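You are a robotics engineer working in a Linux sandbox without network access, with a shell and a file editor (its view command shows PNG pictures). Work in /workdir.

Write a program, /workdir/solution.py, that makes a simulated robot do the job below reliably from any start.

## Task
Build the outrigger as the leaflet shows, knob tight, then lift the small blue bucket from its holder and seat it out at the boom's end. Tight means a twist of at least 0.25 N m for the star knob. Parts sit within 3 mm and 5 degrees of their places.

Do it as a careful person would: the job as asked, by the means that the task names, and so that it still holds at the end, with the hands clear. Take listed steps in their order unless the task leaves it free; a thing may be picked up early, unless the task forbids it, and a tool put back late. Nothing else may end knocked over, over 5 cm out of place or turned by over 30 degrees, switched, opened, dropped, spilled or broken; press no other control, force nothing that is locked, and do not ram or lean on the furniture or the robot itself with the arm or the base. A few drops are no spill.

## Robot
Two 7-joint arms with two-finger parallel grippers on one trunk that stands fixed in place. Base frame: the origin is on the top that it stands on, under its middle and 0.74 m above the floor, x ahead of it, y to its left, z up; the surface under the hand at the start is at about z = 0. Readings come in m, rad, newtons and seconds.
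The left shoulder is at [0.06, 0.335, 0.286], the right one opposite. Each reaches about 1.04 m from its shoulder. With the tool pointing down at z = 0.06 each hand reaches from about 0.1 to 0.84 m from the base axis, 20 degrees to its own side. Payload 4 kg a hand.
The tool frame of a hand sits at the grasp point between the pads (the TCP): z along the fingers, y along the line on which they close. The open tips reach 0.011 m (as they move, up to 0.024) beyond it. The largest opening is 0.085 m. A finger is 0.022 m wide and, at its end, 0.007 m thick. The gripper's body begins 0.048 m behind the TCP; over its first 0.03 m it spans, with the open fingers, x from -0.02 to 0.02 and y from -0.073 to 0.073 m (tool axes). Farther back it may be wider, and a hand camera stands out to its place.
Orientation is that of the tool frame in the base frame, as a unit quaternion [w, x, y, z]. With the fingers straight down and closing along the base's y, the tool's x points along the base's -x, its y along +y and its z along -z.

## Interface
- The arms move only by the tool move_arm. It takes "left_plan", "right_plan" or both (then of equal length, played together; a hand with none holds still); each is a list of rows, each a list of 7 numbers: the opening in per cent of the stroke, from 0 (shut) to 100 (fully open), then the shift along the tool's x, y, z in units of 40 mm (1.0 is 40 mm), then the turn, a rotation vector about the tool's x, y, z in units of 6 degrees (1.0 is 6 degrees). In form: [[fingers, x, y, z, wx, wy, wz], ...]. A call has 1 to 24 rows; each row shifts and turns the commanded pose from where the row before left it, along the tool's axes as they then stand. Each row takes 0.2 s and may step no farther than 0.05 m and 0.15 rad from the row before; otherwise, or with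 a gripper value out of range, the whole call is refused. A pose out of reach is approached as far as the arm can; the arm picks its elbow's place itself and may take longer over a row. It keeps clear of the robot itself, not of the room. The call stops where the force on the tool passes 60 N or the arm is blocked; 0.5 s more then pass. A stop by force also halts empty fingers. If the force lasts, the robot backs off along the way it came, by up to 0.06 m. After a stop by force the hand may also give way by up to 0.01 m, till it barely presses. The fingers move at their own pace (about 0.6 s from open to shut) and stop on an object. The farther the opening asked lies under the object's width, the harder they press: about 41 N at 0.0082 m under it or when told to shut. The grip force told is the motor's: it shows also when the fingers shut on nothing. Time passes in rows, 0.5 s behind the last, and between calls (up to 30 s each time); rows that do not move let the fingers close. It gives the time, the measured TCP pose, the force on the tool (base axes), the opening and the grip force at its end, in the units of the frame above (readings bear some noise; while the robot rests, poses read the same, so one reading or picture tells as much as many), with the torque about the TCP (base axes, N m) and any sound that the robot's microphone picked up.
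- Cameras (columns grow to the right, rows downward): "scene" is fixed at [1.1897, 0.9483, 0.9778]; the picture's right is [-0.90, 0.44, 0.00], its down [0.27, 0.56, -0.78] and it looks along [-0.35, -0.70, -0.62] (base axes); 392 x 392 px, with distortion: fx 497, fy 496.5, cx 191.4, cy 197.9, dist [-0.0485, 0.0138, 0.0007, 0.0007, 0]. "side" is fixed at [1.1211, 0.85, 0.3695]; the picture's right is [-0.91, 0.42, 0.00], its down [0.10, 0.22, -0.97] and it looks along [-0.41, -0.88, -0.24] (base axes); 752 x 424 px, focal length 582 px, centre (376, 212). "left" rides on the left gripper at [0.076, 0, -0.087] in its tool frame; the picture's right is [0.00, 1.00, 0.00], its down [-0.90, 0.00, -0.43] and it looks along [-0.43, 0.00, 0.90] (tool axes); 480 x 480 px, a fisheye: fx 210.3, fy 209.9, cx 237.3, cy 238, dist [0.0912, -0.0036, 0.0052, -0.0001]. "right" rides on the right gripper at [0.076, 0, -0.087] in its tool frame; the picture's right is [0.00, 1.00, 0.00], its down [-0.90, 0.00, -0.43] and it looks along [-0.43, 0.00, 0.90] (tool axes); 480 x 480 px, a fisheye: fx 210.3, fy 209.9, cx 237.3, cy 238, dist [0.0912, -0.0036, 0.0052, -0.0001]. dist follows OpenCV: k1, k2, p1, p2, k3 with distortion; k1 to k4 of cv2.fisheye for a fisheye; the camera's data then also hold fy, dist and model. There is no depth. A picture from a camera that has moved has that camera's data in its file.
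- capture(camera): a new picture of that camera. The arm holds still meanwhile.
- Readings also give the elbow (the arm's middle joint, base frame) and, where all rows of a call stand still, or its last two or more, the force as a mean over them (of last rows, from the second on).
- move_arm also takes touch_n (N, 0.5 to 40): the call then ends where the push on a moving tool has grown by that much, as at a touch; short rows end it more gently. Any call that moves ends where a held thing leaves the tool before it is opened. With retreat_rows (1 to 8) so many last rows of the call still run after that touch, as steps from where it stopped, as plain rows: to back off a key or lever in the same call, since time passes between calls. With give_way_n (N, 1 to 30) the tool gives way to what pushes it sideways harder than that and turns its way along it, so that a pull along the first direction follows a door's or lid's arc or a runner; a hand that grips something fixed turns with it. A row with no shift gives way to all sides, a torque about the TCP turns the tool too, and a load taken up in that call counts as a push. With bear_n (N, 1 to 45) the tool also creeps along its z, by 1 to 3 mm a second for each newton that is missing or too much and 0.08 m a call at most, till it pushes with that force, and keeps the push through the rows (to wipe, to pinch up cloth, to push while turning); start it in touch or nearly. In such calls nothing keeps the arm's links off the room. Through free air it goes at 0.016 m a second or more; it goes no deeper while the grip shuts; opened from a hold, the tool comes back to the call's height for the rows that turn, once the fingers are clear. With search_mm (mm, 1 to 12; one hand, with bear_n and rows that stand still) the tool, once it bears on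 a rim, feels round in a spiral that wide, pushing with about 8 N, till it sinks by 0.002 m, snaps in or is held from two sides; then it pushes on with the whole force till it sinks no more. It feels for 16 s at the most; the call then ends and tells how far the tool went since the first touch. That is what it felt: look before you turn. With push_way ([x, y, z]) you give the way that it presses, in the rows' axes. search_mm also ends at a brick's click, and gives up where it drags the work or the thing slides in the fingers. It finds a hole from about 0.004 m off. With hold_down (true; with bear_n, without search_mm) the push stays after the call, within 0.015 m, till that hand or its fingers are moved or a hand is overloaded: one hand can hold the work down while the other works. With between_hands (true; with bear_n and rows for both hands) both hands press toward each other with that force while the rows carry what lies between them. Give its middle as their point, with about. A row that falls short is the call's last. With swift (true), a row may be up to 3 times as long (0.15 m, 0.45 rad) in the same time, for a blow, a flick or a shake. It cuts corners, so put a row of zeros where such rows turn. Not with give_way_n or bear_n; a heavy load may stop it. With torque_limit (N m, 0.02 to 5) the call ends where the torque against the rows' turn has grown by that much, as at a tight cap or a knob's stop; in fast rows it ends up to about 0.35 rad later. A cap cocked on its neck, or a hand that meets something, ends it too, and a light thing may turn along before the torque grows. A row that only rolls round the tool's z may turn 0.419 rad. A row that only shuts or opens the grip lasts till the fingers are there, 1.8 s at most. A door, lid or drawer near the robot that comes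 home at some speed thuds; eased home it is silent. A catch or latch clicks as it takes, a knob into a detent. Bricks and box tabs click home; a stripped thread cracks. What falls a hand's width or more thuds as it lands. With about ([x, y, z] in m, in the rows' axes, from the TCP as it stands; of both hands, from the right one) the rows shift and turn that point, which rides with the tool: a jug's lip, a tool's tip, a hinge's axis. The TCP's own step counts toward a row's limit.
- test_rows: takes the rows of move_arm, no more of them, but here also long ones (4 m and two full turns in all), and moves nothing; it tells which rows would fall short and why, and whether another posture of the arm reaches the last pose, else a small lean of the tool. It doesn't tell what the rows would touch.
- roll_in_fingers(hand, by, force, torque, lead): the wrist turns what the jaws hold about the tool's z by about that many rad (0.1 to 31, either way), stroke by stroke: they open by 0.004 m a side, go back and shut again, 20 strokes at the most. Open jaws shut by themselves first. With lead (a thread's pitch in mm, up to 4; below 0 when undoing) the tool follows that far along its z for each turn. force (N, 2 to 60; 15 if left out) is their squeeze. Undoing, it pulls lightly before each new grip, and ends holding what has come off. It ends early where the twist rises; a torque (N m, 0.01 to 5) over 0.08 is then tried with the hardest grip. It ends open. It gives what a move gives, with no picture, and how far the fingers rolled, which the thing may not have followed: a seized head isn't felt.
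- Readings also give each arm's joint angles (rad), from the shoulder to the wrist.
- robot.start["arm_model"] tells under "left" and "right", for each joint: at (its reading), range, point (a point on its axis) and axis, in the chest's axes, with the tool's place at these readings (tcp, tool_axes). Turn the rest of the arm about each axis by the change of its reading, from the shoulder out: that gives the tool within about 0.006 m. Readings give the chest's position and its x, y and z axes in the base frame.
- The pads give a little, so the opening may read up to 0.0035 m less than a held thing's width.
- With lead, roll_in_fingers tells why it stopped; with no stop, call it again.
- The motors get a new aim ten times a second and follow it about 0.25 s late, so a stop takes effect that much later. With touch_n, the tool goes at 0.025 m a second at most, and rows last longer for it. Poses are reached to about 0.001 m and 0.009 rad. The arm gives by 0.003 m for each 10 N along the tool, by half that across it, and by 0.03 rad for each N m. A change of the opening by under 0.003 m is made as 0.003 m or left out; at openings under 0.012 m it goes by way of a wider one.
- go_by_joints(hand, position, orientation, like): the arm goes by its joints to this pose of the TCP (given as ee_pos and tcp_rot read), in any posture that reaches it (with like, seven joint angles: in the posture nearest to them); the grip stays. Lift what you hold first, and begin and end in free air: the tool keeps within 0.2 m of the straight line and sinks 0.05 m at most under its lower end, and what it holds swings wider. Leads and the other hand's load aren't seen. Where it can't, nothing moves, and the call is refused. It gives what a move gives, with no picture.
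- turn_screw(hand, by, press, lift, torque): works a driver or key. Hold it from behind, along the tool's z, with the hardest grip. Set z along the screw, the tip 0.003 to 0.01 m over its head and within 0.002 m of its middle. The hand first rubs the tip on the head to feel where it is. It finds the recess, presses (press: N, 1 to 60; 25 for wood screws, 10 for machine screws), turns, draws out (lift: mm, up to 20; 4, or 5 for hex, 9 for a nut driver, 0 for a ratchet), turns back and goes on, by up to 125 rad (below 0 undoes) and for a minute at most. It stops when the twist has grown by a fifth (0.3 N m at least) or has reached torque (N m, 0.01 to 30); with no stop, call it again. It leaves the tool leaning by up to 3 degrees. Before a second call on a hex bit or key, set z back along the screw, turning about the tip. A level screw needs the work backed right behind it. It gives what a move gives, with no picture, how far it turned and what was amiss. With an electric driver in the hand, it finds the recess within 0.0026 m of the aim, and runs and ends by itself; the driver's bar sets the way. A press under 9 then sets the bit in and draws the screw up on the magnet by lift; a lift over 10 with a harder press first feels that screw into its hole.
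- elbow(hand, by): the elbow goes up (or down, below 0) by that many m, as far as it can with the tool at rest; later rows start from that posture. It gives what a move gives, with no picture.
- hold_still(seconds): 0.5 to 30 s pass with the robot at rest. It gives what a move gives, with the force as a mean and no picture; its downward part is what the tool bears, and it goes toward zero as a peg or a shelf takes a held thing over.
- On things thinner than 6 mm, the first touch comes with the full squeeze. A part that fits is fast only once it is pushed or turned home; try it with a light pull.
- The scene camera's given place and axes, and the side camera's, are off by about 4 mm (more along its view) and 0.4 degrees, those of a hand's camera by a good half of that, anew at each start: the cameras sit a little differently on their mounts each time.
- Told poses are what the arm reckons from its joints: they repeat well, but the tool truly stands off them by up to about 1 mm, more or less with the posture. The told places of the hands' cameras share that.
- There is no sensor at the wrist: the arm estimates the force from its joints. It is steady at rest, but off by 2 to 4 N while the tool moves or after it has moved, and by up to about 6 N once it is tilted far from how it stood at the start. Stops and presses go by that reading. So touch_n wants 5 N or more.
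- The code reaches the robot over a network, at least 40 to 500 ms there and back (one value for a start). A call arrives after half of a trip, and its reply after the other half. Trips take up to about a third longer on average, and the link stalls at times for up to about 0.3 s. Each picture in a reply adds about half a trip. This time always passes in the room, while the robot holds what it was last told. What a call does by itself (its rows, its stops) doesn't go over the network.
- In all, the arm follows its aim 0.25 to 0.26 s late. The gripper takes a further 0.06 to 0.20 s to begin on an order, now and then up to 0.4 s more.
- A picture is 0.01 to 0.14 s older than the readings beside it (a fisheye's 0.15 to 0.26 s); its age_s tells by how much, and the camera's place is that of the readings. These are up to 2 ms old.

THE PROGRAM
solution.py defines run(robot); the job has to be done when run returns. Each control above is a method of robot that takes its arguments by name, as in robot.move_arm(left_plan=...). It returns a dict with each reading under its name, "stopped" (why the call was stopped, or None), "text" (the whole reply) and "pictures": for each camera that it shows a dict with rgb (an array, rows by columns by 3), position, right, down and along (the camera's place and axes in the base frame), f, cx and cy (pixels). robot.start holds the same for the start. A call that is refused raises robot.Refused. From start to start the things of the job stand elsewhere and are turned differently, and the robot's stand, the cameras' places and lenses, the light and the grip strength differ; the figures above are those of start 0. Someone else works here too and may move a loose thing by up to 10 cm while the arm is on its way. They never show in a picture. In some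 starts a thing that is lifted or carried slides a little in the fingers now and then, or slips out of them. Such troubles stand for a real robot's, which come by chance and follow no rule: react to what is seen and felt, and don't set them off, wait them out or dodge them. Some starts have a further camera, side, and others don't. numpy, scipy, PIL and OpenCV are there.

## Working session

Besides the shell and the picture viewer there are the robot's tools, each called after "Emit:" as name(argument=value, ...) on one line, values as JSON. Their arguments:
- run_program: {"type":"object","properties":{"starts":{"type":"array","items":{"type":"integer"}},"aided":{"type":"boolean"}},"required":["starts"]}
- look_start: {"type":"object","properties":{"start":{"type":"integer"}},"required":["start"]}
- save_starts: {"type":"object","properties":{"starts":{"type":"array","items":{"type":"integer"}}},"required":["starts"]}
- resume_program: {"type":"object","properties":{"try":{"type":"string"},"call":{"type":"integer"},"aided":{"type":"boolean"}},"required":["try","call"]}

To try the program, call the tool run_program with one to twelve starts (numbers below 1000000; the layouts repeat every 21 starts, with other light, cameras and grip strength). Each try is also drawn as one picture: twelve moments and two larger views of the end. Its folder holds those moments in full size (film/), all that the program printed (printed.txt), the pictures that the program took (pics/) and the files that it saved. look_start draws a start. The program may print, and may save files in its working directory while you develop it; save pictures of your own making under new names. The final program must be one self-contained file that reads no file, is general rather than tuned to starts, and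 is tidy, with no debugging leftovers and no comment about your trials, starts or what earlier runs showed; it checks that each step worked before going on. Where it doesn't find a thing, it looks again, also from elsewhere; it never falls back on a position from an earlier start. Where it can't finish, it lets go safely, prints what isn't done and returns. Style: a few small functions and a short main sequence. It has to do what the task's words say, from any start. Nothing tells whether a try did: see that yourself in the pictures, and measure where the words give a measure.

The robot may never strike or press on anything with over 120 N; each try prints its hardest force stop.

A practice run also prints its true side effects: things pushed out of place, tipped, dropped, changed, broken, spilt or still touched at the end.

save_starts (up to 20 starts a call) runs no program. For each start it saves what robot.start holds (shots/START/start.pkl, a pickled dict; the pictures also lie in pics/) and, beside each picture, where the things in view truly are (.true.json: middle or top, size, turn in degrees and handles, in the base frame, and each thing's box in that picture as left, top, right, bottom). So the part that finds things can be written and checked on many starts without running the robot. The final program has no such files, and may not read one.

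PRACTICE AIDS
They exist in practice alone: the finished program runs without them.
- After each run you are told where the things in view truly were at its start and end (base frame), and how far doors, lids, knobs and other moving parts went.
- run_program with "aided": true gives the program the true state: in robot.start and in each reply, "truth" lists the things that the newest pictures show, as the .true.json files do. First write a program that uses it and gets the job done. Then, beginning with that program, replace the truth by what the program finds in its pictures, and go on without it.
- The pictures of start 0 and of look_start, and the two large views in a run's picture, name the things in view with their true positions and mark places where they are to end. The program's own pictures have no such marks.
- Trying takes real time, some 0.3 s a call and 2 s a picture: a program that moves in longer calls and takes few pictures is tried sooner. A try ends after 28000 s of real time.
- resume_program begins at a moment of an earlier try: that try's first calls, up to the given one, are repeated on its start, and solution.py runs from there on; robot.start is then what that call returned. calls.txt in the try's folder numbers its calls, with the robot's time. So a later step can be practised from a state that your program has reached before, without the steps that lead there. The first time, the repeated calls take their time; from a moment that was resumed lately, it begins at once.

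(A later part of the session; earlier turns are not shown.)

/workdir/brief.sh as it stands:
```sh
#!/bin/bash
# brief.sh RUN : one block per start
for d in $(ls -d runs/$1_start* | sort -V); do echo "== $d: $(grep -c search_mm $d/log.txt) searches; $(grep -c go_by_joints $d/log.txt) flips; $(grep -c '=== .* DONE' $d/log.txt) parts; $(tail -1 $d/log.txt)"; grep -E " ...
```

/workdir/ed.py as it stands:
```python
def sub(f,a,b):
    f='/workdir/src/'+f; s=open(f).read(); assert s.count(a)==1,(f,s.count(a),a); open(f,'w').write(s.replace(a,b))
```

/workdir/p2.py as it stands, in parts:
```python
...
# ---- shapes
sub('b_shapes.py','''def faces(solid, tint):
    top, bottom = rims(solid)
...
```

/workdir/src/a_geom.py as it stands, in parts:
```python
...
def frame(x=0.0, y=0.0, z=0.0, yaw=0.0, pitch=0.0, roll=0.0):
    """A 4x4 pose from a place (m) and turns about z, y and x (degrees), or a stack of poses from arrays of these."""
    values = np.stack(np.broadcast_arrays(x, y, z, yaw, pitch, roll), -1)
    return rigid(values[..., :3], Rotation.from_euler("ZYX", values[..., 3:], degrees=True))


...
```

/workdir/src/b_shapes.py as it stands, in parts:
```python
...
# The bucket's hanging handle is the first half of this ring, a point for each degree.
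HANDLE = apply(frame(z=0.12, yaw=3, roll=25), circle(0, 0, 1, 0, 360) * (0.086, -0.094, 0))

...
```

View /workdir/v/a.jpg

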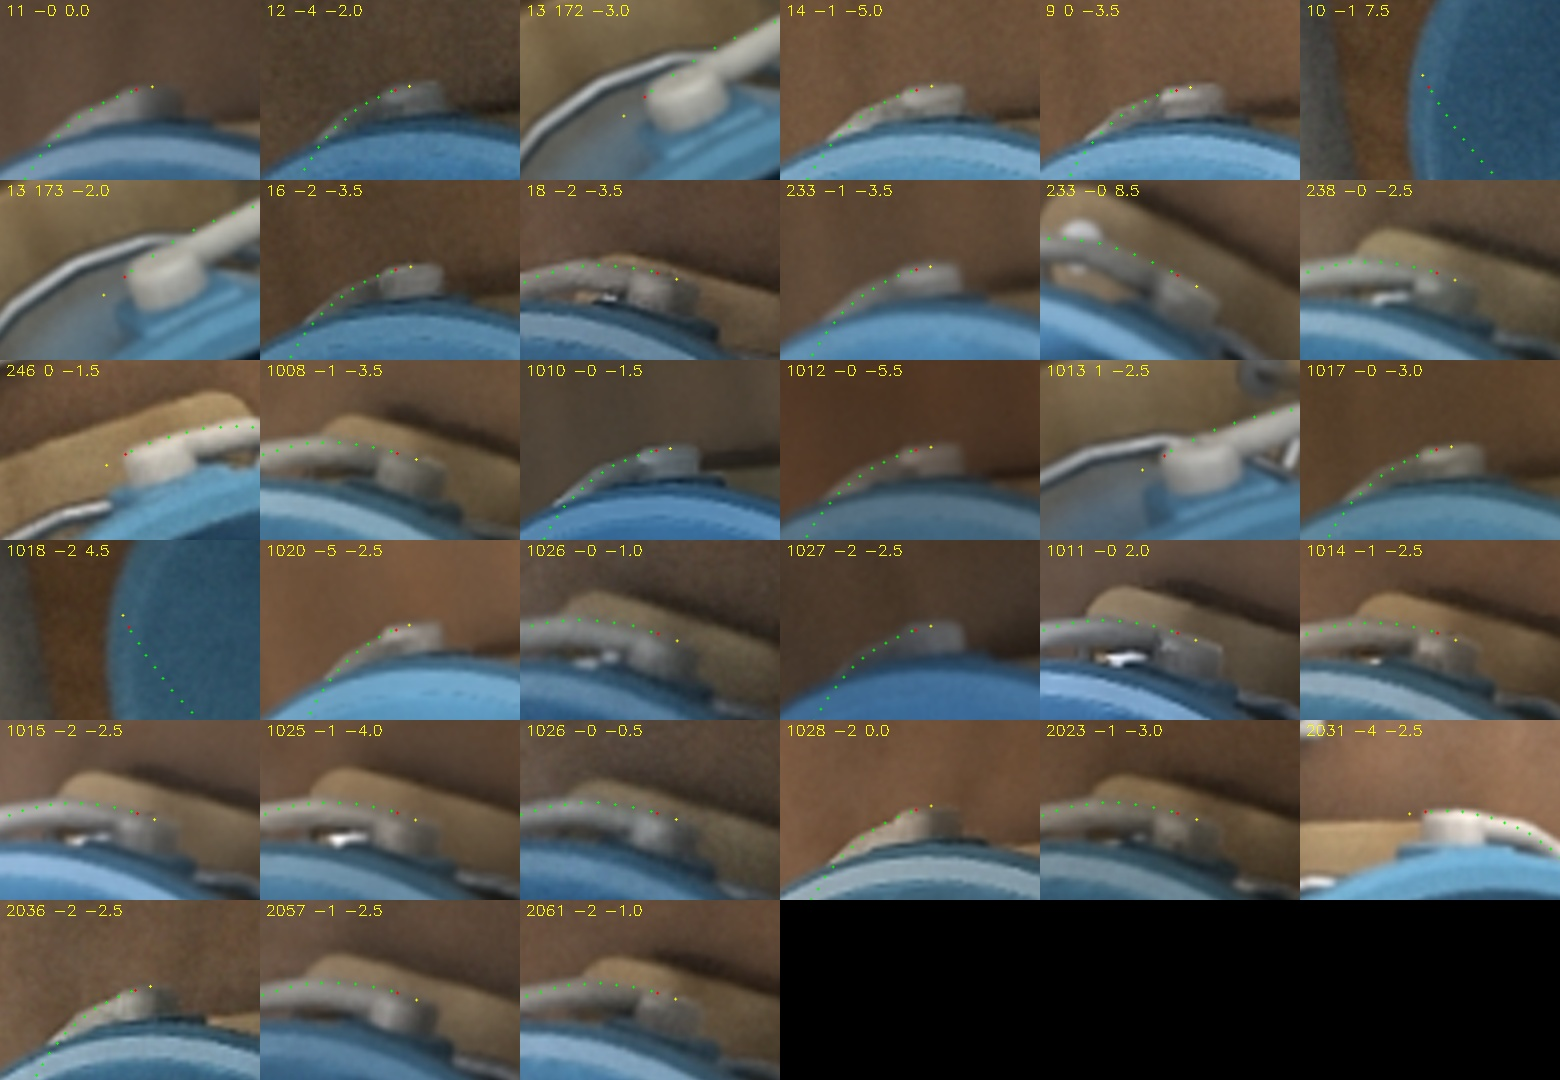

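```bash
cd /workdir && cat > v/edit71.py <<'EOF'
from ed import sub
sub('b_shapes.py','frame(z=0.12, yaw=3, roll=25)','frame(z=0.12, yaw=1.5, roll=25)')
EOF
PYTHONPATH=. python3 v/edit71.py; ./brief.sh 038 8 | grep -v "^fallen" | head -60; grep -c . runs/038_start1021/log.txt; du -sh runs; df -h /workdir | tail -1
```

```text
== runs/038_start1011: 2 searches; 0 flips; 9 parts; END calls 208 t 645 wall 574
== runs/038_start1014: 0 searches; 1 flips; 9 parts; END calls 237 t 688 wall 656
== runs/038_start1015: 0 searches; 1 flips; 9 parts; END calls 227 t 650 wall 580
== runs/038_start1021: 54 searches; 0 flips; 0 parts; END calls 1065 t 3205 wall 2673
fit_part TROUBLE the riser is not where it was
fit_part TROUBLE the riser did not go onto its seat
== runs/038_start1025: 1 searches; 0 flips; 9 parts; END calls 248 t 741 wall 653
fit_part TROUBLE the held thing left the tool
== runs/038_start1026: 0 searches; 0 flips; 9 parts; END calls 250 t 824 wall 718
fit_part TROUBLE the riser is not where it was
== runs/038_start1028: 1 searches; 0 flips; 9 parts; END calls 258 t 759 wall 717
fit_part TROUBLE the knob is not where it was
== runs/038_start2023: 3 searches; 0 flips; 8 parts; END calls 320 t 905 wall 820
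fit_part TROUBLE the held thing left the tool
fit_part TROUBLE the held thing left the tool
fit_part TROUBLE the sleeve is not on its seat
== runs/038_start2031: 0 searches; 0 flips; 9 parts; END calls 187 t 604 wall 555
== runs/038_start2036: 1 searches; 0 flips; 9 parts; END calls 239 t 718 wall 637
== runs/038_start2057: 0 searches; 0 flips; 9 parts; END calls 297 t 880 wall 791
set_aside TROUBLE the boom is not in the fingers
fit_part TROUBLE the boom is not in the fingers
fit_part TROUBLE the held thing left the tool
== runs/038_start2061: 0 searches; 0 flips; 9 parts; END calls 211 t 635 wall 608
986
8.6G	runs
/dev/vda        252G   11G   71G  13% /
```

```bash
cd /workdir && grep -n -B8 -A8 "not on its seat" runs/038_start2023/log.txt | cut -c1-230; grep -n -B3 "left the tool" runs/038_start2023/log.txt | cut -c1-200 | head -24; grep -n -B3 "not where it was" runs/038_start1026/log.txt runs/038_start1028/log.txt | cut -c1-220
```

```text
300-  #280 t808 move_arm {'left_plan': 7, 'touch_n': 12} p[681.9   2.9 133.5] F[ 1.1  1.  -1.5] w16.1  
301-  #281 t810 move_arm {'left_plan': 8, 'touch_n': 8} p[682.5   3.1 126.9] F[ 1.2  3.1 -0.9] w16.1 stopped in row 3 (left hand): TOUCH 
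302-  #282 t820 move_arm {'left_plan': 4, 'bear_n': 8, 'search_mm': 4, 'push_way': [0.86, 0.0, 0.51]} p[685.    1.3 116.7] F[0.9 2.3 1.7] w16.1 stopped in row 4 (left hand): it sank and bears again, or is held from two sides ['the
303-  #283 t821 move_arm {'left_plan': 7, 'touch_n': 8} p[685.8   1.3 114.2] F[-1.6  2.6  2.2] w16.1 stopped in row 3 (left hand): TOUCH 
304-  #284 t823 move_arm {'left_plan': 4} p[685.6   1.2 114.1] F[-0.9  3.2  1. ] w33.6  
305-  #285 t825 move_arm {'left_plan': 7} p[690.   22.8 124.3] F[0.5 4.1 1.8] w33.6  
306-  #286 t828 move_arm {'left_plan': 8} p[689.6  22.8 154.4] F[ 2.7  1.7 -0.6] w33.6  
307-refit[65] sleeve share 0.55 moved [-0.4  0.3  0.   0.  -0.   0.1] at [200.  -72.3  70.1   0.    0.  168.8] ERR [-5.6  1.7 -0. ]
308:fit_part TROUBLE the sleeve is not on its seat
309-  #288 t830 move_arm {'left_plan': 9} p[690.   22.4 200.3] F[1.4 2.6 0.6] w33.6  
310-  #289 t836 move_arm {'left_plan': 20} p[460.8 171.5 344.6] F[ 0.1  4.2 -2.1] w33.6  
311-  #290 t841 move_arm {'left_plan': 20} p[610.4 329.1 380.3] F[-1.  -1.   0.2] w33.6  
312-  #291 t845 move_arm {'right_plan': 18} p[616.1 -46.9 292.5] F[-1.7 -1.4 -1. ] w33.9  
313-refit[66] sleeve share 0.98 moved [ 1.2  0.1  0.  -0.   0.   0. ] at [205.9 -73.1  70.    0.   -0.   -0.3] ERR [ 0.3  0.9 -0.1]
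314-  #293 t850 move_arm {'right_plan': 17} p[ 615.9 -428.   319.9] F[-1.6  0.7  0.8] w33.9  
315-  #295 t853 move_arm {'right_plan': 12} p[ 637.  -195.3  319.2] F[-0.9 -1.7 -1.7] w33.9  
316-  #297 t857 move_arm {'left_plan': 13} p[600.1  89.3 319.3] F[-1.1  0.8 -1.1] w33.6  
102-  #95 t232 move_arm {'right_plan': 4} p[ 760.2 -454.6   26.7] F[ 0.5 -0.4  0.6] w39.2  
103-  #96 t235 move_arm {'right_plan': 7} p[ 760.2 -454.2   46.2] F[-0.6  0.3  0.3] w39.2  
104-hold[20] knob moved [-0.3  0.4 -0.4  0.7  0.8  0. ] w 39.2 ERR [-0.1  0.1  0.2]
105:  #98 t237 move_arm {'right_plan': 23} p[ 752.8 -450.4  131.2] F[-0.6  0.1 -1.3] w0.0 q[-0.2  1.2 -0.1  0.4  0.1  1.6  0. ] stopped in row 6 (right hand): the held thing left the tool 
106:fit_part TROUBLE the held thing left the tool
--
250-  #230 t699 move_arm {'right_plan': 4} p[711.8 -36.7  65. ] F[-1.1  0.1  0.7] w15.7  
251-  #231 t701 move_arm {'right_plan': 7} p[711.7 -37.5  84.6] F[-1.5 -1.5 -0.7] w15.7  
252-hold[54] sleeve moved [-0.3  0.2 -0.8  0.   0.3  0. ] w 15.7 ERR [ 0.2  0.1 -0.1]
253:  #233 t703 move_arm {'right_plan': 13} p[711.2 -38.2 179.1] F[ 0.4 -0.3 -0.5] w0.0 q[ 0.5  1.1  0.3  0.5 -0.1  1.5 -1. ] stopped in row 6 (right hand): the held thing left the tool 
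254:fit_part TROUBLE the held thing left the tool
runs/038_start1026/log.txt-29-  #31 t82 move_arm {'right_plan': 18} p[ 706.4 -231.8   79.8] F[-0.7 -0.1  0.6] w54.3  
runs/038_start1026/log.txt-30-  #32 t84 elbow {'hand': 'right', 'by': 0.25} p[ 706.5 -231.7   79.8] F[-0.7 -0.2  0.1] w54.3 q[-0.1  1.1 -0.6  0.9  0.6  1.3  1.2]  ['right hand out of reach, approached as far as the arm c
runs/038_start1026/log.txt-31-refit[5] riser share 0.05 moved [-0.8  1.5 -0.  -0.  -0.  -0. ] at [ -12.7 -100.4    0.1   -0.     0.     4.2] ERR [-67.7  44.8  -0. ]
runs/038_start1026/log.txt:32:fit_part TROUBLE the riser is not where it was
--
runs/038_start1028/log.txt-101-  #98 t234 move_arm {'right_plan': 13} p[ 688.1 -184.3  139.8] F[-0.3 -0.4  0.9] w58.4  
runs/038_start1028/log.txt-102-  #99 t237 move_arm {'right_plan': 12} p[ 734.9 -130.2   79. ] F[ 1.  -0.3  1.4] w58.4  
runs/038_start1028/log.txt-103-refit[18] knob share 0.00 moved [0. 0. 0. 0. 0. 0.] at [  88.2 -131.9    0.1   -0.     0.   -59.7] ERR [ 60.8 -50.4   0. ]
runs/038_start1028/log.txt:104:fit_part TROUBLE the knob is not where it was
```

```bash
cd /workdir && sed -n 284,302p runs/038_start2023/log.txt | cut -c1-230; ls runs/038_start2023/fit6[0-5]*
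```

```text
  #267 t776 move_arm {'right_plan': 8} p[ 680.1 -108.5   78.9] F[ 0.8 -1.6  1.2] w33.9  
refit[60] sleeve share 0.70 moved [ 0.   1.6 -0.5 -0.1  0.  -0. ] at [ 102.6 -118.     8.1  -62.8   73.2   62.8] ERR [ 0.4 -0.4 -0. ]
set_aside sleeve True [29.7s]
plan_step sleeve left cost 4.1 pick [-38.46   0.69   0.03  29.68 -20.     0.  ] place [-3.32  0.67  0.09 83.02 70.    0.  ] [0.3s]
  #269 t782 move_arm {'right_plan': 23} p[ 589.3 -473.1  379.2] F[ 0.4  1.  -0.9] w33.9  
  #270 t787 move_arm {'left_plan': 20} p[ 703.5 -114.2   78.1] F[1.  0.1 0. ] w34.3  
refit[61] sleeve share 0.81 moved [0.  0.7 0.3 0.3 0.  0. ] at [ 101.9 -117.6    8.1  -62.6   73.3   62.6] ERR [-0.2  0.  -0. ]
  #272 t789 move_arm {'left_plan': 7} p[ 703.1 -114.2   52.9] F[-1.7  0.5  0.4] w34.3  
  #273 t792 move_arm {'left_plan': 7, 'touch_n': 10} p[ 702.7 -114.2   27.7] F[-2.   2.3  0.2] w34.3  
  #274 t794 move_arm {'left_plan': 4} p[ 702.6 -114.4   28.3] F[-0.7 -0.2  0.7] w16.1  
  #275 t796 move_arm {'left_plan': 7} p[ 702.4 -114.4   48.1] F[ 1.1 -1.3 -1.9] w16.1  
hold[62] sleeve moved [  7.6  -0.1   0.4   0.  -10.7  -0. ] w 16.1 ERR [-0.7  0.3 -1.2]
  #277 t801 move_arm {'left_plan': 19} p[608.5  17.6 169.5] F[-0.4  2.3 -2.8] w16.1  
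  #278 t806 move_arm {'left_plan': 19} p[682.3   8.9 153. ] F[2.9 3.5 0. ] w16.1  
hold[63] sleeve moved [ 0.  -0.1  0.1  0.  -0.1 -0. ] w 16.1 ERR [-3.2  1.2  0.7]
refit[64] cross share 0.67 moved [-3.6  1.2  0.  -0.   0.  -1. ] at [201.4   2.2  56.1  -0.    0.   -1.3] ERR [-4.2  1.2 -0. ]
  #280 t808 move_arm {'left_plan': 7, 'touch_n': 12} p[681.9   2.9 133.5] F[ 1.1  1.  -1.5] w16.1  
  #281 t810 move_arm {'left_plan': 8, 'touch_n': 8} p[682.5   3.1 126.9] F[ 1.2  3.1 -0.9] w16.1 stopped in row 3 (left hand): TOUCH 
  #282 t820 move_arm {'left_plan': 4, 'bear_n': 8, 'search_mm': 4, 'push_way': [0.86, 0.0, 0.51]} p[685.    1.3 116.7] F[0.9 2.3 1.7] w16.1 stopped in row 4 (left hand): it sank and bears again, or is held from two sides ['the lef
runs/038_start2023/fit60.pkl
runs/038_start2023/fit60_sleeve.jpg
runs/038_start2023/fit61.pkl
runs/038_start2023/fit61_sleeve.jpg
runs/038_start2023/fit62_hold_sleeve.jpg
runs/038_start2023/fit63_hold_sleeve.jpg
runs/038_start2023/fit64.pkl
runs/038_start2023/fit64_cross.jpg
runs/038_start2023/fit65.pkl
runs/038_start2023/fit65_sleeve.jpg
```

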